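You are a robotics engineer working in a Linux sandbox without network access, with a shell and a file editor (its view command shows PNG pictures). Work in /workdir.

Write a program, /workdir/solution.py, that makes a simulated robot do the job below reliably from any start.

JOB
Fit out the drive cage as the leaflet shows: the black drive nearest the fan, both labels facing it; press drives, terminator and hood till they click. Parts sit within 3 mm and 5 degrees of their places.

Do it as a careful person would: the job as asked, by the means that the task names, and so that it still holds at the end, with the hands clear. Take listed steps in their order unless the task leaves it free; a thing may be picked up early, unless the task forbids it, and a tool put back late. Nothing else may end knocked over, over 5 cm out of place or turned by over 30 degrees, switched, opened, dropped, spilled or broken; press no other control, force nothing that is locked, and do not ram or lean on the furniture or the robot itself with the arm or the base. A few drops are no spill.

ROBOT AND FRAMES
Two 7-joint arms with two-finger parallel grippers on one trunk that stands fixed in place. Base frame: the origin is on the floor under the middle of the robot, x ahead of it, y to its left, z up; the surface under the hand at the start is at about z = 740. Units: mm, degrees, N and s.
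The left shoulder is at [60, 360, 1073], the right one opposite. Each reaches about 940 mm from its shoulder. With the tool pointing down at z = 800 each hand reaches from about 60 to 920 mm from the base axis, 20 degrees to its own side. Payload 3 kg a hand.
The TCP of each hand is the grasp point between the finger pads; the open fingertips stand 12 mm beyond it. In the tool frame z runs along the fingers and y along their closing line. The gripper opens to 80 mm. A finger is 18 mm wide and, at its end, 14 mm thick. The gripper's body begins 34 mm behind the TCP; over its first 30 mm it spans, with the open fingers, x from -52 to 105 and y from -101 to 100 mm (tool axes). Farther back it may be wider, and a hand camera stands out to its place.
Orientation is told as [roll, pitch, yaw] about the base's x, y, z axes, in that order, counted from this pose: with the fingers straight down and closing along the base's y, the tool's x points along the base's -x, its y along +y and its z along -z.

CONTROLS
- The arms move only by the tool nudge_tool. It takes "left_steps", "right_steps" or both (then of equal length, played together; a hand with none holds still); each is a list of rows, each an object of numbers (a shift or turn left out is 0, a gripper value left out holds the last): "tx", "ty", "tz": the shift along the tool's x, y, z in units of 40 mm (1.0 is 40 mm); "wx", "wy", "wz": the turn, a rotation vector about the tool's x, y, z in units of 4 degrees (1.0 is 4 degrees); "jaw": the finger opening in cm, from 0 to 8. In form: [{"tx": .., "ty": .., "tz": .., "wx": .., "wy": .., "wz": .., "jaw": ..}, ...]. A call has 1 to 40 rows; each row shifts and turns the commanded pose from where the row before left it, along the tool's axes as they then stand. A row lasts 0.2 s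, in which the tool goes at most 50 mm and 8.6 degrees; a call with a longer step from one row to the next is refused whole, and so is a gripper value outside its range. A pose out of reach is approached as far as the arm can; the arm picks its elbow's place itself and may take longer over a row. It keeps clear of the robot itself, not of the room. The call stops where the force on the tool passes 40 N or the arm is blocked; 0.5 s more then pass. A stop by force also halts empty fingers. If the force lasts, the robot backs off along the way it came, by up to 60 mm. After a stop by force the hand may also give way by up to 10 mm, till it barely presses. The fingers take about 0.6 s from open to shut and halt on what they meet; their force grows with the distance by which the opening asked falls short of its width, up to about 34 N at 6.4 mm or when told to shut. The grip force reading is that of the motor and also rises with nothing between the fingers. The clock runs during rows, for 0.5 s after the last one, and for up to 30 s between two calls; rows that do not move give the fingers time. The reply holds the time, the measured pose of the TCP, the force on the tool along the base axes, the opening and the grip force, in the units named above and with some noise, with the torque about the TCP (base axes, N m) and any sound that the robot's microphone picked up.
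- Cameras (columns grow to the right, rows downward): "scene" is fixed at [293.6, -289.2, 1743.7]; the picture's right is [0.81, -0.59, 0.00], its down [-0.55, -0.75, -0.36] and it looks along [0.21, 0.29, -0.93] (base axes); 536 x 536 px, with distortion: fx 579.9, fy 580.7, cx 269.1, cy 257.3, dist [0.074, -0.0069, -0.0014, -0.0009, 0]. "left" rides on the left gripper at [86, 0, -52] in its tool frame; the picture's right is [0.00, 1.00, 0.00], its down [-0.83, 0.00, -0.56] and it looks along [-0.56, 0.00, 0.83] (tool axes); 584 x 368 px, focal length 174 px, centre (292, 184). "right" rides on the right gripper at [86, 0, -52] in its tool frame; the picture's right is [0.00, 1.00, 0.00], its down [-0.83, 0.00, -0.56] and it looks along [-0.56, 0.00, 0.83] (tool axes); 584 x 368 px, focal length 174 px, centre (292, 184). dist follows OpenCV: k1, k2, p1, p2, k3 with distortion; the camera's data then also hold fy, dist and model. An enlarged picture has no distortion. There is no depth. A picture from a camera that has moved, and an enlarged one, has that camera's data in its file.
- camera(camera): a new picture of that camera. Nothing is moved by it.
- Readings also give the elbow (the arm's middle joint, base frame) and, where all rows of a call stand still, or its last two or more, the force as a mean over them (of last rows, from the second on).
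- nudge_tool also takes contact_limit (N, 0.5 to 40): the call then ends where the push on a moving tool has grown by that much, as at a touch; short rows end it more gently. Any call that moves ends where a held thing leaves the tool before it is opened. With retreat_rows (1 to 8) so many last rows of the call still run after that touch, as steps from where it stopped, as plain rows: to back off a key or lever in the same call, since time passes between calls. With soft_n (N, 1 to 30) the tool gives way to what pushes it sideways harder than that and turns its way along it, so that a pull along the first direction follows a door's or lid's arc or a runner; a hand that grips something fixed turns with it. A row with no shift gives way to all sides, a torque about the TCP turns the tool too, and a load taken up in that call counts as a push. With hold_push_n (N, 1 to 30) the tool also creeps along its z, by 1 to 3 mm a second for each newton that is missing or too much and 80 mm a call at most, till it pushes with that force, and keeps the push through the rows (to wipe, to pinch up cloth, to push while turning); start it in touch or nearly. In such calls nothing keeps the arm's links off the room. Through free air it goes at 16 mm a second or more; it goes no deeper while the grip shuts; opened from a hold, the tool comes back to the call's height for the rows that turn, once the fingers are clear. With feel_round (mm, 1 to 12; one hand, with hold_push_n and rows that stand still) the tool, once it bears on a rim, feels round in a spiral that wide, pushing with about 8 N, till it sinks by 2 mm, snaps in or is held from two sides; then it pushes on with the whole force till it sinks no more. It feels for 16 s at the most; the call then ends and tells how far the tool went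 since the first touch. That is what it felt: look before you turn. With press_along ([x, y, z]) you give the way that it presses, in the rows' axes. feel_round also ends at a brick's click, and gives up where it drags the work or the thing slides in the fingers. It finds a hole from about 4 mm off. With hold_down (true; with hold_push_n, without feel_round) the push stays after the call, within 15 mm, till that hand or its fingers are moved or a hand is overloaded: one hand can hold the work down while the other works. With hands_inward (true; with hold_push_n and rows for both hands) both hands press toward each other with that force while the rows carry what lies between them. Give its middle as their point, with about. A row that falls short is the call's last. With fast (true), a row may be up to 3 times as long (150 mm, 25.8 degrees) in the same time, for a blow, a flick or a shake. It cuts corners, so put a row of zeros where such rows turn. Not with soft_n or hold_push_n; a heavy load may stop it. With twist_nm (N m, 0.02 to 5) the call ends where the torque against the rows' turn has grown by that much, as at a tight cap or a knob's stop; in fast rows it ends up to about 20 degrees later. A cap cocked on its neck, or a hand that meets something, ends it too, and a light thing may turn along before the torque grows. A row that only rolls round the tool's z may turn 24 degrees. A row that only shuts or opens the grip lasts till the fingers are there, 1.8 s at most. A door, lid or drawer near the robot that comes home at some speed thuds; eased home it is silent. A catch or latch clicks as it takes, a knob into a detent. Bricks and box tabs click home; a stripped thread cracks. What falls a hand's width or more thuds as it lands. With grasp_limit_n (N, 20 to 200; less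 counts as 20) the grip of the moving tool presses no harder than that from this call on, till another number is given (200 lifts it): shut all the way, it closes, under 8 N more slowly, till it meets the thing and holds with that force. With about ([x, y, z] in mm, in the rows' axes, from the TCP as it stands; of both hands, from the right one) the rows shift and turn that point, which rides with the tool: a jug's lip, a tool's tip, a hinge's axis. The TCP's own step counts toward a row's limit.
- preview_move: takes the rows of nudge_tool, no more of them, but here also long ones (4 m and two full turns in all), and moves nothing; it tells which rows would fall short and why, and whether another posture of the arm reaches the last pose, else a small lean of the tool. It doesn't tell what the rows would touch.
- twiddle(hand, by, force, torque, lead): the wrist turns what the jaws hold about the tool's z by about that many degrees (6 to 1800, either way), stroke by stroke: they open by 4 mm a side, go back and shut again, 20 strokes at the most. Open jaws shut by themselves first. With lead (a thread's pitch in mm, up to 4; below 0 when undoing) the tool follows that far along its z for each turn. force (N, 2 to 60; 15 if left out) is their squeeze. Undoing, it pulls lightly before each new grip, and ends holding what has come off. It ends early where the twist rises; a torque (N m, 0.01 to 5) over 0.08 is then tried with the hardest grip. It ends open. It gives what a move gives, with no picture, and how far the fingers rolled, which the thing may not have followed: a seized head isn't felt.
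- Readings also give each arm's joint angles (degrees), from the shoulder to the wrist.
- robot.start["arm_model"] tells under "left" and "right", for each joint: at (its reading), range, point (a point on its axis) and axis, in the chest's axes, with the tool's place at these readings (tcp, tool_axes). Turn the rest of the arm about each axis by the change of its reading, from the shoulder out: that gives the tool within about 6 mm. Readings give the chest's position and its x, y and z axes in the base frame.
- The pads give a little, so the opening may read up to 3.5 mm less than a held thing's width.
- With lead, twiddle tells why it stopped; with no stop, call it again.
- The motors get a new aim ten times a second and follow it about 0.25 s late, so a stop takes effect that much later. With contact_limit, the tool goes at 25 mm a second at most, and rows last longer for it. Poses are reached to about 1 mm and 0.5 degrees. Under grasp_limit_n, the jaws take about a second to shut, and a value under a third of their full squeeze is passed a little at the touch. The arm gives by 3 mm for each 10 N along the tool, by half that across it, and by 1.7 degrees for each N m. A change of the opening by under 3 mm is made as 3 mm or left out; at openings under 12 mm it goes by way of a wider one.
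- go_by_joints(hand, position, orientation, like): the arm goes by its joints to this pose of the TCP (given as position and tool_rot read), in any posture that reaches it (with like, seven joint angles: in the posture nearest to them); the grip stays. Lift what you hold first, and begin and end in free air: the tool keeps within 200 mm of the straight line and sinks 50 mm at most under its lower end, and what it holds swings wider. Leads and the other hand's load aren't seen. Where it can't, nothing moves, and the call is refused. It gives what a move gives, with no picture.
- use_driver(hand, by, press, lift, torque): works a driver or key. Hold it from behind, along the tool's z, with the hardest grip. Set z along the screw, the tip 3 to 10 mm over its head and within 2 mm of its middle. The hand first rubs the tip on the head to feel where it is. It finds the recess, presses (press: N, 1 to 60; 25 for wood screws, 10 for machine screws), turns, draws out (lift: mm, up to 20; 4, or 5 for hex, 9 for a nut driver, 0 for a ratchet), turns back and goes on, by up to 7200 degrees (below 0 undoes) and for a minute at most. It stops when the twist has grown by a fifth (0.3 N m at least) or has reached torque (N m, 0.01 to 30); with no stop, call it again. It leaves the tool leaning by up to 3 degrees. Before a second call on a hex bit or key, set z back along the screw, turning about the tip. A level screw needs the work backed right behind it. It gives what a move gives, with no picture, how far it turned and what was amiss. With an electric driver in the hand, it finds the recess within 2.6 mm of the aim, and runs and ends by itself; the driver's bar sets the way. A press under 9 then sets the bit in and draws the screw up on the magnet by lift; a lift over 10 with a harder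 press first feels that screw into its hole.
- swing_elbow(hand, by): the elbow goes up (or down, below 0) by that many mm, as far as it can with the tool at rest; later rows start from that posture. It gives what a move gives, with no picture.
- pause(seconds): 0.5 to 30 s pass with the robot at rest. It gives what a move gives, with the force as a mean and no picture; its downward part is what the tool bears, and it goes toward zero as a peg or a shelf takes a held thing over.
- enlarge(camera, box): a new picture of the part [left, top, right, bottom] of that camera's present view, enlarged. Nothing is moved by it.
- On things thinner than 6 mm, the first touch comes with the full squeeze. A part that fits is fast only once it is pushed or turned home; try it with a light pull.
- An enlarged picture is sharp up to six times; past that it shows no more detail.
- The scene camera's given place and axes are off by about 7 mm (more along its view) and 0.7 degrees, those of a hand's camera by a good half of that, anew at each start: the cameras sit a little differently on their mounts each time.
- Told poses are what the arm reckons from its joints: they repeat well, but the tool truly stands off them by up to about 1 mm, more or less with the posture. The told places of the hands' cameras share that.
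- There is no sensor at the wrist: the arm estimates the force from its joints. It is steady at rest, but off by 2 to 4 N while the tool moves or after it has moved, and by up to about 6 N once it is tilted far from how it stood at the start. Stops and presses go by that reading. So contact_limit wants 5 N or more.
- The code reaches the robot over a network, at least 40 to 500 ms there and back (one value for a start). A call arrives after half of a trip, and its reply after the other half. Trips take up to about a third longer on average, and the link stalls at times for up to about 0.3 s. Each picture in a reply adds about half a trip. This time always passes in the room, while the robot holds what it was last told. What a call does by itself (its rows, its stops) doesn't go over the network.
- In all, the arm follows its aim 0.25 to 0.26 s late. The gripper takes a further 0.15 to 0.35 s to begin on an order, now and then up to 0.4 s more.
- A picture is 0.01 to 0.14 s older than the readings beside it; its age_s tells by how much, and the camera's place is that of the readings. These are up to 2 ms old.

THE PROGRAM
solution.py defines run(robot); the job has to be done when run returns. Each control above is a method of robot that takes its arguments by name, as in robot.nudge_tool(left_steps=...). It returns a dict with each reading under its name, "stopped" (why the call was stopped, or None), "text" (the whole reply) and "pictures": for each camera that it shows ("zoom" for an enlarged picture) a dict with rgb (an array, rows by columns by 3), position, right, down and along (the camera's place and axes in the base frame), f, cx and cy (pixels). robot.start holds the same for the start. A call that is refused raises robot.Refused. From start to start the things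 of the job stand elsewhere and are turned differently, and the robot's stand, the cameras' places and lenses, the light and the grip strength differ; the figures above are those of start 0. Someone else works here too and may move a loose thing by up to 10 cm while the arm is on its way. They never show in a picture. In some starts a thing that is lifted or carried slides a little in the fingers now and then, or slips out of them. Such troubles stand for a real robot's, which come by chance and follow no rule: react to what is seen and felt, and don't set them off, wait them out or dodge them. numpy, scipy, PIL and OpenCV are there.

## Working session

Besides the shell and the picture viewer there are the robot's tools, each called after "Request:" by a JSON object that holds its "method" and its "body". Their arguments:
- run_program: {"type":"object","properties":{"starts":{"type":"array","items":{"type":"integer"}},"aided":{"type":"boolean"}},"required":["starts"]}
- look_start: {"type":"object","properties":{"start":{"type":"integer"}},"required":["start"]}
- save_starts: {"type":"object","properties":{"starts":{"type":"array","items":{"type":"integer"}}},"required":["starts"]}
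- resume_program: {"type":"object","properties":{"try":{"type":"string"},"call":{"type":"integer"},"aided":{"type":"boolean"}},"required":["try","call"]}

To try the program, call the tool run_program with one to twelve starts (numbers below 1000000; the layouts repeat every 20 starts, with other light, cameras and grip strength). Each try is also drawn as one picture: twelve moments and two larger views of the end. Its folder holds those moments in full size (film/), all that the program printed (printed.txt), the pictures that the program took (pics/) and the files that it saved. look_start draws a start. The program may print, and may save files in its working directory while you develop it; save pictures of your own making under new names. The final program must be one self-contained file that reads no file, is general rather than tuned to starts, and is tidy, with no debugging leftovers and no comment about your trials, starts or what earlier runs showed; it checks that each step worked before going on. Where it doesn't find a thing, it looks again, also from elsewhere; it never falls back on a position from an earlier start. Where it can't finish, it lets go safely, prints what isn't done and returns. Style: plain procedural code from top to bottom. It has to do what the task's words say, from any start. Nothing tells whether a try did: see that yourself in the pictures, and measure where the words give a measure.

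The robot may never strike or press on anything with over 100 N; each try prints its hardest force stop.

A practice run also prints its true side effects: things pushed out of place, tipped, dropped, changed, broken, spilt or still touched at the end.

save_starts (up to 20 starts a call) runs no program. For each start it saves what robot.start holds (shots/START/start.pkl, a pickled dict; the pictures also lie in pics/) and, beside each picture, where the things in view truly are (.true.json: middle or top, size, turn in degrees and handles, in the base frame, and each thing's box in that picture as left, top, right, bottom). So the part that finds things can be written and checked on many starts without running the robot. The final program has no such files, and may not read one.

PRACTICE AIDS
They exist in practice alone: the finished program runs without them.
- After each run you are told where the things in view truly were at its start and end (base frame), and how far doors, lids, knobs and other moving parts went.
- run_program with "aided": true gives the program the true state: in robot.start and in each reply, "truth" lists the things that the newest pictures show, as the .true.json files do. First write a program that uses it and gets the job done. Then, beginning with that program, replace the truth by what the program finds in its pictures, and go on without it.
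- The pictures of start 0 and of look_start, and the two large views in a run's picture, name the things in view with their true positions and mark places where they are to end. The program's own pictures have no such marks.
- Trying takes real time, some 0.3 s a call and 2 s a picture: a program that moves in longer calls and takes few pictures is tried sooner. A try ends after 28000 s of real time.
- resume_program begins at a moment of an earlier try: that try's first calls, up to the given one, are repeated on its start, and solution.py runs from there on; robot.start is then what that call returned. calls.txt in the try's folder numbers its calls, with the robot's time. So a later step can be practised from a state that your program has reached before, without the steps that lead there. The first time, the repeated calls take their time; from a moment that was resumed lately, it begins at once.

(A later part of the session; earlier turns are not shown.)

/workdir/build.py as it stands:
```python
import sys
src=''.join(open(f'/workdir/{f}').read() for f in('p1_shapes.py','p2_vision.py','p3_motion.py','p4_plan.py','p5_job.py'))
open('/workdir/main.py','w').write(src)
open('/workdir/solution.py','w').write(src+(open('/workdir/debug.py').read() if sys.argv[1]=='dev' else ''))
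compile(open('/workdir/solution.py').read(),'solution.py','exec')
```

```bash
cd /workdir && cat runs/052_start261/printed.txt; cat f.sh; grep -v "fit#" runs/052_start261/log.txt | cut -c1-220 | head -90
```

```text
real s 253 pics 32 clicks 4
f () 
{ 
    awk -F'[][ ]+' -v a=$2 -v b=$3 '$2>=a && $2<=b' runs/$1/log.txt | grep -v "fit#.*\(ranked\|base_st\)\|ranked\|inspect" | sed 's/array//g; s/  */ /g' | cut -c1-${4:-300}
}
[  2   799] calibrate right
[ 16   823]   calibrate -> (array([ 4.45,  1.4 , -0.72, -0.46, -0.27, -0.23]), array([705.98, -56.03, 740.  ,   0.  ,   0.  , -91.17]))
[ 16   823] install =========== terminator
[ 16   823] seek terminator
[ 19   829]   ranked -> (9, [(0.33, 'err [-29.55 362.13  19.72] tilt 19/90 at [ 5'), (0.33, 'err [-29.57 362.13  19.71] tilt 19/90 at [ 5'), (0.26, 'err [151.78 320.32  13.48] tilt 10/90 at [ 7'), (0.26, 'err [151.78 320
[ 23   838]   ranked -> (20, [(0.71, 'err [-1.5   1.78  1.86] tilt 92/90 at [ 623.'), (0.71, 'err [-1.5   1.79  1.86] tilt 92/90 at [ 623.'), (0.71, 'err [-1.63  2.11  2.56] tilt 92/90 at [ 623.'), (0.71, 'err [-1.33  1.
[ 30   859]   ranked -> (3, [(0.7, 'err [-0.75  1.42  0.75] tilt 92/90 at [ 624.'), (0.7, 'err [-0.76  1.43  0.78] tilt 92/90 at [ 624.'), (0.69, 'err [-0.75  1.42  0.76] tilt 92/90 at [ 624.')])
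[ 30   859]   ranked -> (6, [(0.69, 'err [-0.75  1.43  0.77] tilt 92/90 at [ 624.'), (0.69, 'err [-0.75  1.43  0.77] tilt 92/90 at [ 624.'), (0.58, 'err [-5.09  5.76  0.52] tilt 88/90 at [ 620.'), (0.58, 'err [-5.05  5.7
[ 30   859]   inspect -> True
[ 30   859]   seek -> err [-0.75  1.43  0.77] tilt 92/90 at [ 624. -710.  749.] zrow [-1.    0.02 -0.04]
[ 30   859]   next_leg -> no way
[ 30   859] drag terminator
[ 36   890]   nudge right 11 6 F [0.9, -0.4, -2.0] w 0.0 z 772.9 TOUCH 
[ 37   895]   nudge right 24 push6 F [1.3, -3.4, 11.2] w 0.0 z 770.0  
[ 38   897]   drag -> err [-4.27  5.86  0.77] tilt 92/90 at [ 643. -639.  749.] zrow [-1.    0.02 -0.04]
[ 38   897] TROUBLE in install the terminator lay where no hand could take it
[ 38   897] PRINT Trouble: the terminator lay where no hand could take it.
[ 38   897] install =========== terminator
[ 38   897] seek terminator
[ 41   903]   ranked -> (9, [(0.74, 'err [-2.87  2.38  5.2 ] tilt 93/90 at [ 644.'), (0.68, 'err [-9.87  8.35 13.73] tilt 23/90 at [ 637.'), (0.67, 'err [-9.79  8.28 13.44] tilt 23/90 at [ 637.'), (0.36, 'err [-36.04 201
[ 48   917]   ranked -> (3, [(0.65, 'err [-1.4   1.64  0.6 ] tilt 89/90 at [ 646.'), (0.64, 'err [-1.39  1.64  0.6 ] tilt 89/90 at [ 646.'), (0.27, 'err [-4.04 10.46 12.5 ] tilt 78/90 at [ 643.')])
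[ 48   917]   ranked -> (6, [(0.65, 'err [-1.4   1.64  0.59] tilt 89/90 at [ 646.'), (0.65, 'err [-1.4   1.64  0.59] tilt 89/90 at [ 646.'), (0.54, 'err [-5.63  5.65  0.53] tilt 89/90 at [ 641.'), (0.53, 'err [-5.63  5.6
[ 48   917]   inspect -> True
[ 48   917]   seek -> err [-1.4   1.64  0.59] tilt 89/90 at [ 646. -643.  749.] zrow [-1.    0.02  0.02]
[ 48   917]   next_leg -> ('', 'right', 'cost', 14.2, 'w', 47, 'skew', array([ 0.47, -0.  ,  0.  ]), 'lean', [25, 64], 'to', 'drive holder', array([ 72.2, -40.1,  19.4,   0. ,   0. , 180. ]), 'tool on part', array([-11.9
[ 60   946]   way_up -> [0. 0. 1.]
[ 62   949]   jaws -> (0, 47.2)
[ 63   953]   pick -> ('right', 'w', 47.2, 'F', [0.9, -1.8, -3.5], array([ -8.7 ,   0.  ,  20.76,   0.  ,  63.6 , 180.  ]), 'sag', -3, [-9, 38, -18, 121, -17, -2, 40])
[ 65   959]   measure -> err [ 0.34 -0.38  1.51] tilt 1/0 at [ 641. -415.  953.] zrow [-0.01 -0.    1.  ]
[ 70   972]   measure -> err [ 0.76 -0.02  1.71] tilt 0/1 at [ 640. -414.  785.] zrow [ 0. -0.  1.]
[ 73   975]   align -> (array([ 0.46, -0.12, 12.72, -0.32, -0.13, -0.16]), 'sag', 1, [-25, 53, 5, 88, 46, 86, 34])
[ 74   977]   nudge right 10 7 F [0.4, -0.5, 2.5] w 47.2 z 782.6 TOUCH 
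[ 74   977]   sink -> 0.5
[ 74   977]   insert -> [-0.43 -0.06  0.51 -0.27 -0.13 -0.17]
[ 76   980]   jaws -> (59.2, 59.2)
[ 77   982]   next_leg -> ('', 'right', 'cost', 0.0, 'w', 47, 'skew', array([0., 0., 0.]), 'lean', [0, 0], 'to', 'cage', array([108.2, -87. ,  23.4,   0. ,   0. ,   0. ]), 'tool on part', array([  0.,   0.,  20.,   0.,  
[ 87  1001]   way_up -> [0. 0. 1.]
[ 89  1004]   jaws -> (0, 47.5)
[ 90  1009]   pick -> ('right', 'w', 47.5, 'F', [1.0, -1.0, -2.2], array([  0.09,  -0.  ,  20.18,   0.  ,  -0.06, 180.  ]), 'sag', 0, [-1, 28, -4, 120, 4, 33, 70])
[ 92  1016]   measure -> err [-1.56  0.35  1.31] tilt 0/0 at [ 614. -161.  946.] zrow [ 0. -0.  1.]
[ 98  1029]   measure -> err [-0.76  1.07  1.03] tilt 0/0 at [ 617. -162.  789.] zrow [ 0.01 -0.    1.  ]
[101  1032]   align -> (array([-0.2 , -0.2 , 13.67, -0.16, -0.41,  0.08]), 'sag', 4, [3, 34, 16, 117, -18, 32, -58])
[102  1034]   nudge right 11 7 F [2.6, -0.9, -3.2] w 47.4 z 789.2 TOUCH 
[102  1034]   sink -> 4.6
[103  1036]   bear -> (array([-3.2, -3.4, -4.5]), 12, array([-0.07,  1.03,  5.33, -0.14, -0.55,  0.06]))
[104  1037]   bear -> (array([-3.9, -2.7, -5.8]), 16, array([-0.  ,  1.  ,  5.33,  0.06, -0.45,  0.06]))
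[105  1039]   bear -> (array([-7.2, -3.9, -3.3]), 20, array([-0.1 ,  0.97,  5.13,  0.26, -0.45,  0.06]))
[106  1041]   bear -> (array([-5.2, -3.3, -4.3]), 24, array([ 0.  ,  0.88,  4.92,  0.56, -0.45,  0.07]))
[107  1042]   bear -> (array([-4.8, -2. , -3.4]), 28, array([-0.02,  0.55,  4.33,  0.76, -0.35,  0.06]))
[108  1044]   nudge right 5  F [0.9, -3.3, 18.4] w 47.5 z 784.1  {'heard': 'snap'}
[108  1044]   bear -> (array([ -0.9,  -1.9, -12.1]), 30, array([-0.12,  0.41,  0.33,  0.36, -0.35,  0.06]))
[109  1046]   bear -> (array([ 0.9, -0.2,  1. ]), 16, array([-0.06,  0.41,  0.33,  0.36, -0.25,  0.06]))
[110  1047]   bear -> (array([5.1, 1.5, 3.9]), 2, array([-0.06,  0.31,  0.43,  0.36, -0.25,  0.06]))
[111  1049]   bear -> (array([4.4, 0. , 4.2]), 0, array([-0.06,  0.31,  0.43,  0.36, -0.25,  0.06]))
[111  1049]   press -> (array([ 0.87,  0.1 , -0.43,  0.34, -0.31, -0.02]), [6.2, -1.4, 4.7])
[111  1049]   insert -> [ 0.87  0.1  -0.43  0.34 -0.31 -0.02]
[113  1052]   jaws -> (59.5, 59.5)
[115  1054]   seated -> True
[115  1054] install =========== hood
[115  1054]   next_leg -> ('', 'right', 'cost', 0.2, 'w', 12, 'skew', array([0., 0., 0.]), 'lean', [6, 0], 'to', 'cage', array([  0. ,   0. , 136.8,   0. ,   0. ,   0. ]), 'tool on part', array([  0.,   0.,  49.,   0.,  
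[128  1075]   way_up -> [0. 0. 1.]
[130  1078]   jaws -> (0, 12.8)
[131  1082]   pick -> ('right', 'w', 12.8, 'F', [2.1, -1.2, -3.1], array([  0.02,  -0.  ,  48.72,   0.  ,   0.22, 180.  ]), 'sag', 0, [7, 15, 1, 140, -13, 20, -80])
[133  1086]   measure -> err [-1.25  1.    0.24] tilt 0/1 at [705. -55. 954.] zrow [-0.01  0.    1.  ]
[139  1092]   measure -> err [-1.26  1.04 -0.3 ] tilt 0/0 at [706. -55. 941.] zrow [0. 0. 1.]
[142  1095]   align -> (array([ 0.33,  0.03, 37.56,  0.12, -0.1 ,  0.12]), 'sag', 2, [18, 36, 9, 83, -7, 62, -60])
[143  1100]   nudge right 20 7 F [-0.4, -0.6, -1.8] w 12.8 z 927.7 TOUCH 
[143  1100]   sink -> 1.1
[144  1101]   bear -> (array([-2.4,  1.2, -6.3]), 10, array([ 0.33, -0.07,  0.51,  0.27, -0.21,  0.07]))
[145  1103]   bear -> (array([-2.9, -0.7, -6.6]), 15, array([ 0.13,  0.03,  0.41,  0.27, -0.21,  0.07]))
[146  1105]   bear -> (array([-2.6,  0. , -6.1]), 19, array([-0.07,  0.01,  0.31,  0.37, -0.21,  0.07]))
[147  1106]   bear -> (array([-4.4, -1.4, -5.5]), 23, array([-0.25,  0.19,  0.21,  0.47, -0.11,  0.07]))
[148  1108]   nudge right 5  F [1.8, -2.3, 18.6] w 12.8 z 926.6  {'heard': 'snap'}
[148  1108]   bear -> (array([-0.5, -1.2, -7.2]), 26, array([ 0.04,  0.39, -0.49,  0.57, -0.11,  0.07]))
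[149  1110]   bear -> (array([-0.6, -1.4,  4. ]), 15, array([ 0.04,  0.39, -0.49,  0.57, -0.11,  0.07]))
[150  1111]   bear -> (array([3.2, 1.1, 7.8]), 1, array([ 0.04,  0.39, -0.49,  0.57, -0.11,  0.07]))
[151  1113]   bear -> (array([4. , 1.4, 7.3]), -1, array([ 0.04,  0.3 , -0.49,  0.47, -0.11,  0.07]))
[151  1113]   press -> (array([ 0.02,  0.85, -0.05,  0.32, -0.1 ,  0.12]), [6.3, 0.3, 6.1])
[151  1113]   insert -> [ 0.02  0.85 -0.05  0.32 -0.1   0.12]
[153  1116]   jaws -> (24.8, 24.8)
[155  1118]   seated -> True
[156  1123] end real 253 clicks 4 MB 236
[156  1123] PRINT real s 253 pics 32 clicks 4
```

View /workdir/runs/052_start261/film.png

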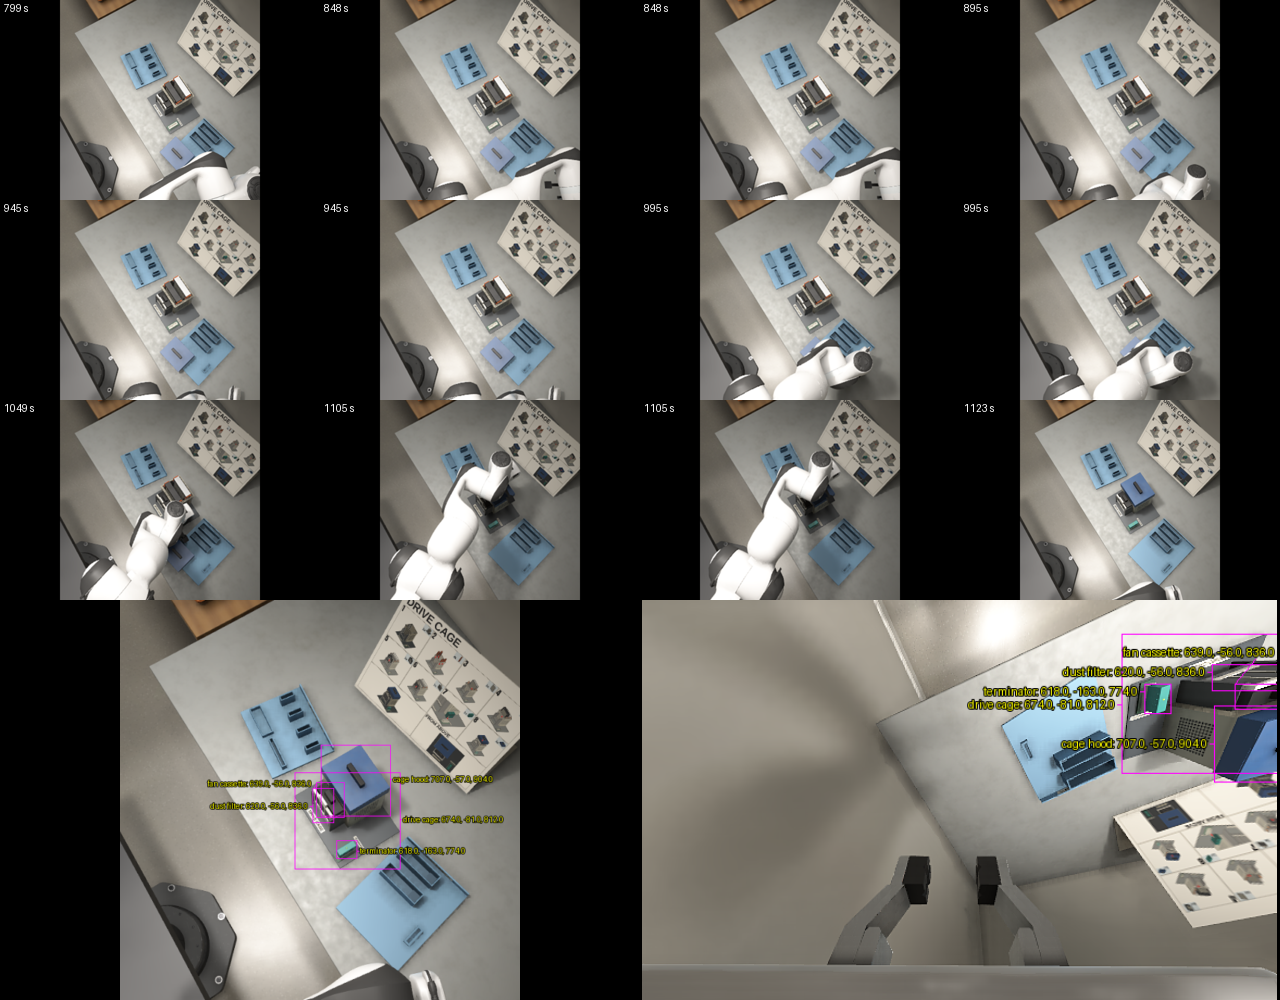

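```bash
cd /workdir && mv RESUME RESUME.old && python3 build.py final && awk 'length>120' solution.py | wc -l && wc -l solution.py && grep -n "open(\|pickle\|DBG\|truth" solution.py; python3 -m pyflakes solution.py 2>/dev/null; mkdir -p bak_c13a && cp p?_*.py solution.py bak_c13a/
```

```text
0
1659 solution.py
```

Request:
{"method": "run_program", "body": {"starts": [263,264,265,266,267,268,269,270,271,272,273,274], "aided": false}}

```text
start 263: the program ran to its end; ended at 784 s after 413 calls; force stops 0; side effects: none; picture: runs/053_start263/film.png
truly, at the start (base frame, mm): drive cage middle [727.0, 30.0, 812.0], turned 74.0 degrees; guide rail middle [708.0, 368.0, 823.0], turned 90.0 degrees; guide rail middle [708.0, 316.0, 823.0], turned 90.0 degrees; guide rail middle [708.0, 264.0, 823.0], turned -90.0 degrees; guide rail middle [708.0, 212.0, 823.0], turned -90.0 degrees; fan cassette middle [620.0, 342.0, 801.0], turned -90.0 degrees; dust filter middle [620.0, 238.0, 801.0], turned -90.0 degrees; silver disk drive middle [774.0, -200.0, 828.0], turned -85.0 degrees; black disk drive middle [714.0, -206.0, 828.0], turned -85.0 degrees; terminator middle [660.0, -313.0, 771.0], turned -85.0 degrees; cage hood middle [625.0, -214.0, 777.0], turned -85.0 degrees; drive holder middle [693.0, -238.0, 765.0], turned -85.0 degrees; rail holder middle [670.0, 290.0, 762.0], turned -90.0 degrees
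truly, at the end (base frame, mm): drive cage middle [727.0, 30.0, 812.0], turned 74.0 degrees; guide rail middle [679.0, 71.0, 833.0], turned 74.0 degrees; guide rail middle [728.0, 57.0, 833.0], turned 74.0 degrees; guide rail middle [699.0, -42.0, 833.0], turned -106.0 degrees; guide rail middle [651.0, -28.0, 833.0], turned -106.0 degrees; fan cassette middle [754.0, -4.0, 836.0], turned 74.0 degrees; dust filter middle [773.0, -9.0, 836.0], turned 74.0 degrees; silver disk drive middle [665.0, 21.0, 830.0], turned 74.0 degrees; black disk drive middle [713.0, 7.0, 830.0], turned 74.0 degrees; terminator middle [802.0, 94.0, 774.0], turned 74.0 degrees; cage hood middle [689.0, 14.0, 904.0], turned -106.0 degrees
Trouble: the terminator is not where it was.
Trouble: the terminator is not where it was.
The cage is fitted out.

start 264: the program ran to its end; ended at 1183 s after 427 calls; force stops 0; side effects: none; picture: runs/053_start264/film.png
truly, at the start (base frame, mm): drive cage middle [573.0, -129.0, 812.0], turned -163.0 degrees; guide rail middle [592.0, 217.0, 823.0], turned 89.0 degrees; guide rail middle [591.0, 165.0, 823.0], turned 89.0 degrees; guide rail middle [590.0, 113.0, 823.0], turned -91.0 degrees; guide rail middle [589.0, 61.0, 823.0], turned -91.0 degrees; fan cassette middle [504.0, 193.0, 801.0], turned -91.0 degrees; dust filter middle [502.0, 89.0, 801.0], turned -91.0 degrees; silver disk drive middle [645.0, -357.0, 828.0], turned -95.0 degrees; black disk drive middle [585.0, -352.0, 828.0], turned -95.0 degrees; terminator middle [513.0, -449.0, 771.0], turned -95.0 degrees; cage hood middle [461.0, -342.0, 777.0], turned 13.0 degrees; drive holder middle [559.0, -380.0, 765.0], turned -95.0 degrees; rail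 holder middle [553.0, 140.0, 762.0], turned -91.0 degrees; drive cage leaflet middle [900.0, -74.0, 873.0], turned -109.0 degrees
truly, at the end (base frame, mm): drive cage middle [573.0, -129.0, 812.0], turned -163.0 degrees; guide rail middle [550.0, -144.0, 833.0], turned -163.0 degrees; guide rail middle [565.0, -191.0, 833.0], turned -162.0 degrees; guide rail middle [593.0, 71.0, 823.0], turned -87.0 degrees; guide rail middle [589.0, 60.0, 823.0], turned -91.0 degrees; fan cassette middle [504.0, 193.0, 801.0], turned -91.0 degrees; dust filter middle [502.0, 89.0, 801.0], turned -91.0 degrees; silver disk drive middle [645.0, -357.0, 828.0], turned -95.0 degrees; black disk drive middle [585.0, -352.0, 828.0], turned -95.0 degrees; terminator middle [513.0, -449.0, 771.0], turned -95.0 degrees; cage hood middle [461.0, -342.0, 777.0], turned 13.0 degrees; drive holder middle [559.0, -380.0, 765.0], turned -95.0 degrees
Trouble: the rail 3 slipped out of the fingers.
Trouble: the rail 3 was not found.
Trouble: the rail 4 is not where it was.
Trouble: the fingers met something beside the rail 4.
Trouble: the rail 3 was not found.
Trouble: the rail 3 was not found.
Trouble: the fingers met something beside the rail 4.
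Trouble: the fingers met something beside the rail 4.
Trouble: the rail 3 was not found.
Trouble: the rail 3 was not found.
Trouble: the fingers met something beside the rail 4.
Trouble: the fingers met something beside the rail 4.
Trouble: the rail 3 was not found.
Trouble: the rail 3 was not found.
Trouble: the fingers met something beside the rail 4.
Trouble: the fingers met something beside the rail 4.
Trouble: the rail 3 was not found.
Trouble: the rail 3 was not found.
Not done: rail 3, rail 4, silver drive, black drive, fan, filter, terminator, hood.

start 265: the program ran to its end; ended at 746 s after 375 calls; force stops 0; side effects: none; picture: runs/053_start265/film.png
truly, at the start (base frame, mm): drive cage middle [759.0, -144.0, 812.0], turned -12.0 degrees; guide rail middle [753.0, 218.0, 823.0], turned 88.0 degrees; guide rail middle [751.0, 166.0, 823.0], turned 88.0 degrees; guide rail middle [749.0, 114.0, 823.0], turned -92.0 degrees; guide rail middle [747.0, 62.0, 823.0], turned -92.0 degrees; fan cassette middle [664.0, 196.0, 801.0], turned -92.0 degrees; dust filter middle [660.0, 92.0, 801.0], turned -92.0 degrees; silver disk drive middle [806.0, -376.0, 828.0], turned -86.0 degrees; black disk drive middle [747.0, -380.0, 828.0], turned -86.0 degrees; terminator middle [690.0, -487.0, 771.0], turned -86.0 degrees; cage hood middle [629.0, -379.0, 777.0], turned 105.0 degrees; rail holder middle [712.0, 142.0, 762.0], turned -92.0 degrees; drive holder middle [725.0, -412.0, 765.0], turned -86.0 degrees
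truly, at the end (base frame, mm): drive cage middle [760.0, -144.0, 812.0], turned -12.0 degrees; guide rail middle [697.0, -72.0, 833.0], turned 168.0 degrees; guide rail middle [687.0, -122.0, 833.0], turned 168.0 degrees; guide rail middle [798.0, -94.0, 833.0], turned -12.0 degrees; guide rail middle [787.0, -143.0, 833.0], turned -12.0 degrees; fan cassette middle [727.0, -174.0, 836.0], turned -12.0 degrees; dust filter middle [724.0, -193.0, 836.0], turned -12.0 degrees; silver disk drive middle [747.0, -83.0, 830.0], turned -12.0 degrees; black disk drive middle [737.0, -132.0, 830.0], turned -12.0 degrees; terminator middle [829.0, -216.0, 775.0], turned -13.0 degrees; cage hood middle [742.0, -108.0, 904.0], turned -12.0 degrees
The cage is fitted out.

start 266: the program ran to its end; ended at 661 s after 356 calls; force stops 0; side effects: none; picture: runs/053_start266/film.png
truly, at the start (base frame, mm): drive cage middle [605.0, -65.0, 812.0], turned -7.0 degrees; guide rail middle [594.0, 316.0, 823.0], turned 80.0 degrees; guide rail middle [585.0, 265.0, 823.0], turned 80.0 degrees; guide rail middle [576.0, 213.0, 823.0], turned -100.0 degrees; guide rail middle [566.0, 162.0, 823.0], turned -100.0 degrees; fan cassette middle [503.0, 306.0, 801.0], turned -100.0 degrees; dust filter middle [484.0, 204.0, 801.0], turned -100.0 degrees; silver disk drive middle [635.0, -259.0, 828.0], turned -90.0 degrees; black disk drive middle [575.0, -258.0, 828.0], turned -90.0 degrees; terminator middle [511.0, -360.0, 771.0], turned -90.0 degrees; cage hood middle [485.0, -258.0, 777.0], turned -90.0 degrees; drive holder middle [551.0, -288.0, 765.0], turned -90.0 degrees; rail holder middle [543.0, 246.0, 762.0], turned -100.0 degrees
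truly, at the end (base frame, mm): drive cage middle [605.0, -65.0, 812.0], turned -7.0 degrees; guide rail middle [632.0, -62.0, 833.0], turned -8.0 degrees; guide rail middle [638.0, -12.0, 833.0], turned -7.0 degrees; guide rail middle [530.0, -48.0, 833.0], turned 173.0 degrees; guide rail middle [536.0, 1.0, 833.0], turned 173.0 degrees; fan cassette middle [576.0, -97.0, 836.0], turned -7.0 degrees; dust filter middle [572.0, -117.0, 836.0], turned -7.0 degrees; silver disk drive middle [587.0, -5.0, 830.0], turned -7.0 degrees; black disk drive middle [581.0, -55.0, 830.0], turned -8.0 degrees; terminator middle [680.0, -130.0, 774.0], turned -8.0 degrees; cage hood middle [584.0, -30.0, 904.0], turned -7.0 degrees; drive holder middle [551.0, -288.0, 765.0], turned -90.0 degrees
The cage is fitted out.

start 267: the program ran to its end; ended at 970 s after 453 calls; force stops 0; side effects: none; picture: runs/053_start267/film.png
truly, at the start (base frame, mm): drive cage middle [580.0, -42.0, 812.0], turned -99.0 degrees; guide rail middle [608.0, 318.0, 823.0], turned 90.0 degrees; guide rail middle [608.0, 266.0, 823.0], turned 90.0 degrees; guide rail middle [608.0, 214.0, 823.0], turned -90.0 degrees; guide rail middle [608.0, 162.0, 823.0], turned -90.0 degrees; fan cassette middle [481.0, 262.0, 801.0], turned 102.0 degrees; dust filter middle [520.0, 188.0, 801.0], turned -90.0 degrees; silver disk drive middle [664.0, -272.0, 828.0], turned -85.0 degrees; black disk drive middle [604.0, -277.0, 828.0], turned -85.0 degrees; terminator middle [549.0, -384.0, 771.0], turned -85.0 degrees; cage hood middle [458.0, -262.0, 775.0], turned 175.0 degrees; drive holder middle [582.0, -309.0, 765.0], turned -85.0 degrees; rail holder middle [570.0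, 240.0, 762.0], turned -90.0 degrees; drive cage leaflet middle [920.0, -82.0, 873.0], turned -93.0 degrees
truly, at the end (base frame, mm): drive cage middle [580.0, -42.0, 812.0], turned -99.0 degrees; guide rail middle [633.0, -77.0, 833.0], turned -99.0 degrees; guide rail middle [649.0, 25.0, 833.0], turned 81.0 degrees; guide rail middle [583.0, -69.0, 833.0], turned -99.0 degrees; guide rail middle [599.0, 32.0, 833.0], turned 81.0 degrees; fan cassette middle [548.0, -12.0, 836.0], turned -99.0 degrees; dust filter middle [529.0, -9.0, 836.0], turned -99.0 degrees; silver disk drive middle [640.0, -26.0, 830.0], turned -99.0 degrees; black disk drive middle [591.0, -18.0, 830.0], turned -99.0 degrees; terminator middle [513.0, -116.0, 775.0], turned -99.0 degrees; cage hood middle [615.0, -22.0, 904.0], turned 81.0 degrees; drive holder middle [582.0, -309.0, 765.0], turned -85.0 degrees
Trouble: the fan slipped out of the fingers.
The cage is fitted out.

start 268: the program ran to its end; ended at 631 s after 358 calls; force stops 0; side effects: none; picture: runs/053_start268/film.png
truly, at the start (base frame, mm): drive cage middle [652.0, -71.0, 812.0], turned -78.0 degrees; guide rail middle [651.0, 269.0, 823.0], turned 81.0 degrees; guide rail middle [643.0, 217.0, 823.0], turned 81.0 degrees; guide rail middle [635.0, 166.0, 823.0], turned -99.0 degrees; guide rail middle [627.0, 114.0, 823.0], turned -99.0 degrees; fan cassette middle [560.0, 257.0, 801.0], turned -99.0 degrees; dust filter middle [544.0, 154.0, 801.0], turned -99.0 degrees; silver disk drive middle [685.0, -308.0, 828.0], turned -90.0 degrees; black disk drive middle [625.0, -308.0, 828.0], turned -90.0 degrees; terminator middle [562.0, -411.0, 771.0], turned -90.0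 degrees; cage hood middle [515.0, -303.0, 777.0], turned 111.0 degrees; rail holder middle [601.0, 198.0, 762.0], turned -99.0 degrees; drive holder middle [602.0, -338.0, 765.0], turned -90.0 degrees
truly, at the end (base frame, mm): drive cage middle [652.0, -71.0, 812.0], turned -78.0 degrees; guide rail middle [643.0, 5.0, 833.0], turned 102.0 degrees; guide rail middle [692.0, 15.0, 833.0], turned 102.0 degrees; guide rail middle [664.0, -96.0, 833.0], turned -78.0 degrees; guide rail middle [713.0, -86.0, 833.0], turned -78.0 degrees; fan cassette middle [612.0, -54.0, 836.0], turned -78.0 degrees; dust filter middle [593.0, -59.0, 836.0], turned -78.0 degrees; silver disk drive middle [703.0, -35.0, 830.0], turned -78.0 degrees; black disk drive middle [654.0, -46.0, 830.0], turned -78.0 degrees; terminator middle [615.0, -164.0, 774.0], turned -78.0 degrees; cage hood middle [678.0, -40.0, 904.0], turned 102.0 degrees; drive holder middle [601.0, -338.0, 765.0], turned -90.0 degrees
The cage is fitted out.

start 269: the program ran to its end; ended at 1216 s after 570 calls; force stops 0; side effects: none; picture: runs/053_start269/film.png
truly, at the start (base frame, mm): drive cage middle [619.0, 10.0, 812.0], turned 158.0 degrees; guide rail middle [586.0, 368.0, 823.0], turned 95.0 degrees; guide rail middle [591.0, 316.0, 823.0], turned 95.0 degrees; guide rail middle [596.0, 264.0, 823.0], turned -85.0 degrees; guide rail middle [601.0, 212.0, 823.0], turned -85.0 degrees; fan cassette middle [501.0, 334.0, 801.0], turned -85.0 degrees; dust filter middle [511.0, 230.0, 801.0], turned -85.0 degrees; silver disk drive middle [650.0, -221.0, 828.0], turned -86.0 degrees; black disk drive middle [590.0, -226.0, 828.0], turned -86.0 degrees; terminator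 middle [534.0, -332.0, 771.0], turned -86.0 degrees; cage hood middle [500.0, -246.0, 777.0], turned 95.0 degrees; drive holder middle [568.0, -257.0, 765.0], turned -86.0 degrees; rail holder middle [556.0, 287.0, 762.0], turned -85.0 degrees
truly, at the end (base frame, mm): drive cage middle [619.0, 10.0, 812.0], turned 158.0 degrees; guide rail middle [687.0, -24.0, 833.0], turned -22.0 degrees; guide rail middle [669.0, -71.0, 833.0], turned -22.0 degrees; guide rail middle [573.0, -33.0, 833.0], turned 158.0 degrees; guide rail middle [591.0, 14.0, 833.0], turned 158.0 degrees; fan cassette middle [655.0, 34.0, 836.0], turned 158.0 degrees; dust filter middle [663.0, 52.0, 836.0], turned -22.0 degrees; silver disk drive middle [621.0, -52.0, 830.0], turned 158.0 degrees; black disk drive middle [639.0, -6.0, 830.0], turned 158.0 degrees; terminator middle [562.0, 92.0, 775.0], turned 158.0 degrees; cage hood middle [630.0, -29.0, 904.0], turned -22.0 degrees; drive holder middle [567.0, -257.0, 765.0], turned -86.0 degrees
Trouble: the rail 3 slipped out of the fingers.
Trouble: the rail 3 slipped out of the fingers.
Trouble: the rail 3 slipped out of the fingers.
Trouble: the filter slipped out of the fingers.
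Trouble: the hood is not where it was.
The cage is fitted out.

start 270: the program ran to its end; ended at 629 s after 364 calls; force stops 0; side effects: none; picture: runs/053_start270/film.png
truly, at the start (base frame, mm): drive cage middle [621.0, 80.0, 812.0], turned -101.0 degrees; guide rail middle [630.0, 420.0, 823.0], turned 97.0 degrees; guide rail middle [636.0, 369.0, 823.0], turned 97.0 degrees; guide rail middle [642.0, 317.0, 823.0], turned -83.0 degrees; guide rail middle [648.0, 265.0, 823.0], turned -83.0 degrees; fan cassette middle [545.0, 384.0, 801.0], turned -83.0 degrees; dust filter middle [557.0, 281.0, 801.0], turned -83.0 degrees; silver disk drive middle [718.0, -146.0, 828.0], turned -85.0 degrees; black disk drive middle [658.0, -151.0, 828.0], turned -85.0 degrees; terminator middle [603.0, -258.0, 771.0], turned -85.0 degrees; cage hood middle [528.0, -116.0, 775.0], turned -175.0 degrees; drive holder middle [636.0, -183.0, 765.0], turned -85.0 degrees; drive cage leaflet middle [957.0, 28.0, 873.0], turned -88.0 degrees
truly, at the end (base frame, mm): drive cage middle [621.0, 80.0, 812.0], turned -101.0 degrees; guide rail middle [642.0, 154.0, 833.0], turned 79.0 degrees; guide rail middle [691.0, 144.0, 833.0], turned 79.0 degrees; guide rail middle [623.0, 53.0, 833.0], turned -101.0 degrees; guide rail middle [672.0, 43.0, 833.0], turned -101.0 degrees; fan cassette middle [591.0, 112.0, 836.0], turned -101.0 degrees; dust filter middle [572.0, 115.0, 836.0], turned -101.0 degrees; silver disk drive middle [682.0, 94.0, 830.0], turned -101.0 degrees; black disk drive middle [632.0, 103.0, 830.0], turned -101.0 degrees; terminator middle [552.0, 8.0, 775.0], turned -100.0 degrees; cage hood middle [657.0, 99.0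, 904.0], turned 79.0 degrees; drive holder middle [637.0, -183.0, 765.0], turned -85.0 degrees
The cage is fitted out.

start 271: the program ran to its end; ended at 649 s after 356 calls; force stops 0; side effects: none; picture: runs/053_start271/film.png
truly, at the start (base frame, mm): drive cage middle [682.0, -85.0, 812.0], turned 8.0 degrees; guide rail middle [653.0, 220.0, 823.0], turned 86.0 degrees; guide rail middle [649.0, 168.0, 823.0], turned 86.0 degrees; guide rail middle [646.0, 116.0, 823.0], turned -94.0 degrees; guide rail middle [642.0, 64.0, 823.0], turned -94.0 degrees; fan cassette middle [563.0, 200.0, 801.0], turned -94.0 degrees; dust filter middle [556.0, 96.0, 801.0], turned -94.0 degrees; silver disk drive middle [685.0, -320.0, 828.0], turned -93.0 degrees; black disk drive middle [625.0, -317.0, 828.0], turned -93.0 degrees; terminator middle [556.0, -416.0, 771.0], turned -93.0 degrees; cage hood middle [535.0, -313.0, 777.0], turned -93.0 degrees; drive holder middle [599.0, -346.0, 765.0], turned -93.0 degrees; rail holder middle [609.0, 145.0, 762.0], turned -94.0 degrees
truly, at the end (base frame, mm): drive cage middle [682.0, -85.0, 812.0], turned 8.0 degrees; guide rail middle [700.0, -25.0, 833.0], turned 7.0 degrees; guide rail middle [598.0, -38.0, 833.0], turned -172.0 degrees; guide rail middle [605.0, -88.0, 833.0], turned -173.0 degrees; guide rail middle [707.0, -75.0, 833.0], turned 7.0 degrees; fan cassette middle [661.0, -124.0, 836.0], turned 8.0 degrees; dust filter middle [664.0, -142.0, 836.0], turned 8.0 degrees; silver disk drive middle [649.0, -32.0, 830.0], turned 7.0 degrees; black disk drive middle [656.0, -81.0, 830.0], turned 7.0 degrees; terminator middle [771.0, -129.0, 774.0], turned 8.0 degrees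; cage hood middle [653.0, -57.0, 904.0], turned 8.0 degrees; drive holder middle [600.0, -346.0, 765.0], turned -93.0 degrees
The cage is fitted out.

start 272: the program ran to its end; ended at 785 s after 418 calls; force stops 0; side effects: none; picture: runs/053_start272/film.png
truly, at the start (base frame, mm): drive cage middle [712.0, -90.0, 812.0], turned 119.0 degrees; guide rail middle [718.0, 266.0, 823.0], turned 88.0 degrees; guide rail middle [716.0, 214.0, 823.0], turned 88.0 degrees; guide rail middle [714.0, 162.0, 823.0], turned -92.0 degrees; guide rail middle [712.0, 110.0, 823.0], turned -92.0 degrees; fan cassette middle [629.0, 243.0, 801.0], turned -92.0 degrees; dust filter middle [625.0, 139.0, 801.0], turned -92.0 degrees; silver disk drive middle [743.0, -316.0, 828.0], turned -87.0 degrees; black disk drive middle [683.0, -318.0, 828.0], turned -87.0 degrees; terminator middle [624.0, -423.0, 771.0], turned -87.0 degrees; cage hood middle [559.0, -319.0, 777.0], turned 161.0 degrees; rail holder middle [677.0, 189.0, 762.0], turned -92.0 degrees; drive holder middle [660.0, -350.0, 765.0], turned -87.0 degrees
truly, at the end (base frame, mm): drive cage middle [712.0, -90.0, 812.0], turned 119.0 degrees; guide rail middle [693.0, -71.0, 833.0], turned 119.0 degrees; guide rail middle [649.0, -95.0, 833.0], turned 119.0 degrees; guide rail middle [743.0, -161.0, 833.0], turned -61.0 degrees; guide rail middle [699.0, -185.0, 833.0], turned -61.0 degrees; fan cassette middle [755.0, -96.0, 836.0], turned 119.0 degrees; dust filter middle [772.0, -86.0, 836.0], turned 119.0 degrees; silver disk drive middle [674.0, -140.0, 830.0], turned 119.0 degrees; black disk drive middle [718.0, -116.0, 830.0], turned 119.0 degrees; terminator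 middle [719.0, 9.0, 775.0], turned 119.0 degrees; cage hood middle [696.0, -128.0, 904.0], turned -61.0 degrees
Trouble: the hood slipped out of the fingers.
The cage is fitted out.

start 273: the program ran to its end; ended at 729 s after 394 calls; force stops 0; side effects: none; picture: runs/053_start273/film.png
truly, at the start (base frame, mm): drive cage middle [585.0, 55.0, 812.0], turned 94.0 degrees; guide rail middle [587.0, 417.0, 823.0], turned 78.0 degrees; guide rail middle [577.0, 366.0, 823.0], turned 78.0 degrees; guide rail middle [566.0, 315.0, 823.0], turned -102.0 degrees; guide rail middle [555.0, 264.0, 823.0], turned -102.0 degrees; fan cassette middle [496.0, 409.0, 801.0], turned -102.0 degrees; dust filter middle [475.0, 307.0, 801.0], turned -102.0 degrees; silver disk drive middle [653.0, -173.0, 828.0], turned -85.0 degrees; black disk drive middle [593.0, -179.0, 828.0], turned -85.0 degrees; terminator middle [539.0, -287.0, 771.0], turned -85.0 degrees; cage hood middle [446.0, -193.0, 777.0], turned -118.0 degrees; rail holder middle [534.0, 348.0, 762.0], turned -102.0 degrees; drive holder middle [572.0, -211.0, 765.0], turned -85.0 degrees
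truly, at the end (base frame, mm): drive cage middle [585.0, 55.0, 812.0], turned 94.0 degrees; guide rail middle [583.0, -22.0, 833.0], turned -86.0 degrees; guide rail middle [534.0, -26.0, 833.0], turned -86.0 degrees; guide rail middle [576.0, 81.0, 833.0], turned 94.0 degrees; guide rail middle [527.0, 77.0, 833.0], turned 94.0 degrees; fan cassette middle [622.0, 33.0, 836.0], turned 94.0 degrees; dust filter middle [642.0, 33.0, 836.0], turned 94.0 degrees; silver disk drive middle [530.0, 26.0, 830.0], turned 94.0 degrees; black disk drive middle [580.0, 29.0, 830.0], turned 93.0 degrees; terminator middle [633.0, 141.0, 774.0], turned 94.0 degrees; cage hood middle [555.0, 28.0, 904.0], turned -86.0 degrees; drive holder middle [572.0, -210.0, 765.0], turned -85.0 degrees
Trouble: the rail 1 slipped out of the fingers.
The cage is fitted out.

start 274: the program ran to its end; ended at 636 s after 370 calls; force stops 0; side effects: none; picture: runs/053_start274/film.png
truly, at the start (base frame, mm): drive cage middle [579.0, -59.0, 812.0], turned 164.0 degrees; guide rail middle [587.0, 270.0, 823.0], turned 88.0 degrees; guide rail middle [586.0, 218.0, 823.0], turned 88.0 degrees; guide rail middle [584.0, 166.0, 823.0], turned -92.0 degrees; guide rail middle [583.0, 114.0, 823.0], turned -92.0 degrees; fan cassette middle [499.0, 246.0, 801.0], turned -92.0 degrees; dust filter middle [496.0, 142.0, 801.0], turned -92.0 degrees; silver disk drive middle [650.0, -324.0, 828.0], turned -88.0 degrees; black disk drive middle [591.0, -326.0, 828.0], turned -88.0 degrees; terminator middle [530.0, -430.0, 771.0], turned -88.0 degrees; cage hood middle [445.0, -301.0, 774.0], turned 53.0 degrees; drive holder middle [568.0, -357.0, 765.0], turned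 -88.0 degrees; rail holder middle [547.0, 193.0, 762.0], turned -92.0 degrees
truly, at the end (base frame, mm): drive cage middle [579.0, -59.0, 812.0], turned 164.0 degrees; guide rail middle [551.0, -58.0, 833.0], turned 164.0 degrees; guide rail middle [537.0, -107.0, 833.0], turned 164.0 degrees; guide rail middle [636.0, -135.0, 833.0], turned -16.0 degrees; guide rail middle [650.0, -87.0, 833.0], turned -16.0 degrees; fan cassette middle [612.0, -32.0, 836.0], turned 164.0 degrees; dust filter middle [618.0, -13.0, 836.0], turned 164.0 degrees; silver disk drive middle [587.0, -121.0, 830.0], turned 164.0 degrees; black disk drive middle [601.0, -73.0, 830.0], turned 164.0 degrees; terminator middle [514.0, 17.0, 775.0], turned 164.0 degrees; cage hood middle [594.0, -97.0, 904.0], turned -16.0 degrees; drive holder middle [568.0, -357.0, 765.0], turned -88.0 degrees
The cage is fitted out.
```

```bash
cd /workdir && ls runs/053_start264 runs/053_start264/film | head -40; ls runs/053_start264/pics | wc -l; grep -n "camera\|enlarge" runs/053_start264/calls.txt | cut -c1-120 | sed -n 20,60p; cat hooks.py | head -80
```

```text
runs/053_start264:
calls.txt
film
film.png
pics
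printed.txt
solution.py

runs/053_start264/film:
00_0s.png
01_44s.png
02_85s.png
03_128s.png
04_185s.png
05_264s.png
06_369s.png
07_522s.png
08_737s.png
09_870s.png
10_1017s.png
11_1183s.png
282
48:48 107.4 s camera
49:49 110.4 s enlarge
51:51 113.8 s enlarge
53:53 117.9 s enlarge
56:56 123.2 s enlarge
60:60 130.3 s enlarge
64:64 136.7 s enlarge
68:68 142.8 s enlarge
72:72 152.4 s camera
73:73 154.8 s enlarge
75:75 157.3 s enlarge
77:77 164.0 s enlarge
78:78 164.8 s enlarge
86:86 185.1 s enlarge
92:92 194.5 s enlarge
100:100 212.0 s enlarge
103:103 218.4 s enlarge
104:104 219.2 s enlarge
114:114 241.7 s enlarge
120:120 251.4 s enlarge
128:128 269.4 s enlarge
134:134 288.7 s enlarge
135:135 289.5 s enlarge
148:148 320.3 s enlarge
150:150 325.4 s enlarge
152:152 331.0 s enlarge
154:154 343.2 s enlarge
157:157 349.7 s enlarge
160:160 357.1 s enlarge
162:162 364.9 s enlarge
165:165 371.1 s enlarge
169:169 376.7 s enlarge
174:174 402.9 s enlarge
175:175 403.6 s enlarge
180:180 417.1 s enlarge
184:184 423.9 s enlarge
188:188 431.8 s enlarge
191:191 439.1 s enlarge
196:196 456.6 s enlarge
206:206 477.6 s enlarge
208:208 482.6 s enlarge
def _snap(tag):
    pickle.dump(copy.deepcopy(dict(ARMS=ARMS, WORLD=WORLD, BASE=BASE, CLICKED=CLICKED, HINTS=HINTS, keep={k: NOW.get(k) for k in ("clicks", "wall", "back")})), open(f"state_{DBG['calls']}.pkl", "wb")); return tag
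def _sag(h): return "sag", round(posture(h, tool(h))[0][2] - NOW[h + "_elbow"][2]), np.array(NOW[h + "_joint angles"]).round().astype(int).tolist()
_trace("best_match", None, lambda r, shape, g, *a, **k: (_name(shape), len(g), None if r[0] is None else _st(r[0]), round(float(r[1]), 2)), 1)
_trace("calibrate", lambda h: h, lambda r, h: (untwist(ARMS[h]["mount"]), _st(WORLD["cage"])))
_trace("take_stock", lambda h, n, a: n)
_trace("discover", lambda h, n, *a: n)
def _tru(name, pose):
    TN = {'rail':'guide rail','fan':'fan cassette','filter':'dust filter','terminator':'terminator','hood':'cage hood','black drive':'black disk drive','silver drive':'silver disk drive'}
    c = outline(name, pose).mean(0); T = [t for t in NOW.get("truth") or [] if t["name"] == TN[kind(name)] and "centre" in t]
    if not T: return "no truth"
    t = min(T, key=lambda t: np.linalg.norm(c - t["centre"]))
    return f"err {c - t['centre']} tilt {np.degrees(np.arccos(np.clip(pose[2, 2], -1, 1))):.0f}/{t.get('tilt')} at {c.round()} zrow {pose[2, :3]}"
_trace("seek", lambda n: n, lambda r, n: _tru(n, WORLD[n]))
_trace("inspect", None, lambda r, n, p: r)
_trace("ranked", None, lambda r, n, g, *a: (len(g), [(round(float(x), 2), _tru(n, p)[:44]) for p, x in r[:4]]), 1)
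_trace("drag", lambda n: n, lambda r, n: _tru(n, WORLD[n]))
_trace("way_up", None, lambda r, *a: r)
_trace("next_leg", None, lambda r, n, g: _snap("no way") if not r[0] else (_snap(""), r[0]["hand"], "cost", round(float(r[0]["cost"]), 1), "w", round(float(r[0]["width"])), "skew", untwist(inv(r[0]["after"]) @ r[0]["before"])[3:], "lean", [round(float(np.degrees(np.arccos(np.clip(-(p @ r[0]["after"])[2, 2], -1, 1))))) for p in (WORLD[n], pose_of(r[1][0]) @ r[1][1])], "to", r[1][0], _st(r[1][1]), "tool on part", _st(r[0]["after"] @ DOWN)))
_trace("measure", None, lambda r, h, b, s: _tru(ARMS[h]["held"], tool(h) @ ARMS[h]["grip"]))
_trace("straighten", None, lambda r, h: _sag(h)) if 0 else None
_trace("put_back", lambda h: h)
_trace("install", lambda n, *a: _snap("=========== " + n))
_trace("pick", None, lambda r, n, w, g: (lambda h: (h, "w", NOW[h + "_width"], "F", NOW[h + "_force"], _st(inv(ARMS[h]["grip"]) @ DOWN), *_sag(h)))(w["hand"]))
_trace("align", None, lambda r, h, b, s: (untwist(inv(pose_of(b) @ s) @ tool(h) @ ARMS[h]["grip"]), *_sag(h)))
_trace("insert", None, lambda r, h, b, s: untwist(inv(pose_of(b) @ s) @ tool(h) @ ARMS[h]["grip"]))
_trace("press", None, lambda r, h, *a: (untwist(inv(WORLD["cage"] @ SEATS[ARMS[h]["held"]]) @ tool(h) @ ARMS[h]["grip"]), NOW[h + "_force"]))
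_trace("bear", None, lambda r, h, f: (np.round(NOW[h + "_force"] - f, 1), round(f[2]), untwist(inv(ARMS[h]["goal"]) @ tool(h) @ ARMS[h]["grip"])))
_trace("seated", None, lambda r, *a: r)
_trace("lower", None, lambda r, h, z: (round(tool(h)[2, 3] - z, 1), NOW[h + "_force"]))
_trace("sink", None, lambda r, *a: round(r, 1))
FRAC = (.05, 1.05)
# ---- practice drops: /workdir/DROPS holds a python expression -> set of names, given rng
if os.path.exists("/workdir/DROPS"):
    _follow, _insert, _wake = follow, insert, wake
    def wake(robot):
        _wake(robot)
        DBG["rng"] = rng = np.random.default_rng(int(abs(hash(tuple(np.round(robot.start["pictures"]["left"]["position"], 2)))) % 2**31))
        DBG["drops"] = set(eval(open("/workdir/DROPS").read(), dict(globals(), rng=rng))); L("DROPS", DBG["drops"])
    def insert(hand, base, seat):
        if ARMS[hand]["held"] in DBG.get("drops", ()):
            DBG["drops"].remove(ARMS[hand]["held"]); DBG["frac"] = DBG["rng"].uniform(*FRAC)
        return _insert(hand, base, seat)
    def follow(hand, poses, jaw=None, **o):
        if DBG.get("frac") and ARMS[hand]["held"]:
            k = min(int(DBG.pop("frac") * len(poses)), len(poses)); L("DROP at row", k, "of", len(poses))
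            poses = (list(poses) + [poses[-1]] * 4)[:k + 4]; arm = ARMS[hand]
            for first in range(0, len(poses), 40):
                batch = poses[first:first + 40]
                rows = [dict(zip(("tx", "ty", "tz", "wx", "wy", "wz"), (untwist(inv(a) @ b) / (40, 40, 40, 4, 4, 4)).tolist())) for a, b in zip([arm["aim"]] + batch, batch)]
                if first <= k - 1 < first + 40: rows[k - 1 - first]["jaw"] = min(arm["width"] / 10 + .8, 8)
                st = call("nudge_tool", **{hand + "_steps": rows})["stopped"]; arm["aim"] = tool(hand) if st else batch[-1]
                if st: break
            return _follow(hand, [arm["aim"]], 0)
        return _follow(hand, poses, jaw, **o)

if os.path.exists("/workdir/ONLY"):
    _fit_out = fit_out
    def fit_out(to_do):
        to_do[:] = eval(open("/workdir/ONLY").read()); return _fit_out(to_do)
import builtins, warnings
warnings.filterwarnings("ignore", message="Gimbal")
def print(*a):
    L("PRINT", *a)
    if not str(a[0]).startswith("Trouble"): builtins.print(*a)
def restore(path):
    NOW.update(robot.start, robot=robot); S = pickle.load(open(path, "rb"))
    for h in ARMS: ARMS[h]["aim"] = tool(h)
    for k in ("WORLD", "BASE", "HINTS"): globals()[k].update(S[k])
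    CLICKED.update(S["CLICKED"]); NOW.update(S["keep"])
    for h in ARMS: ARMS[h].update({k: v for k, v in S["ARMS"][h].items() if k != "aim"})
_glide = glide
def glide(hand, poses, jaw=None):
    try: _glide(hand, poses, jaw)
    except Trouble as e:
        if "arrive" in str(e): L("GLIDE", hand, "want", _st(poses[-1] @ DOWN), "is", _st(tool(hand) @ DOWN), NOW[hand + "_joint angles"], NOW[hand + "_force"], posture(hand, poses[-1])[2:], NOW["text"][:300])
        raise
if os.path.exists("/workdir/DROPS"):
    _attempt = attempt; DBG["fails"] = {}
    def attempt(step, *a):
```

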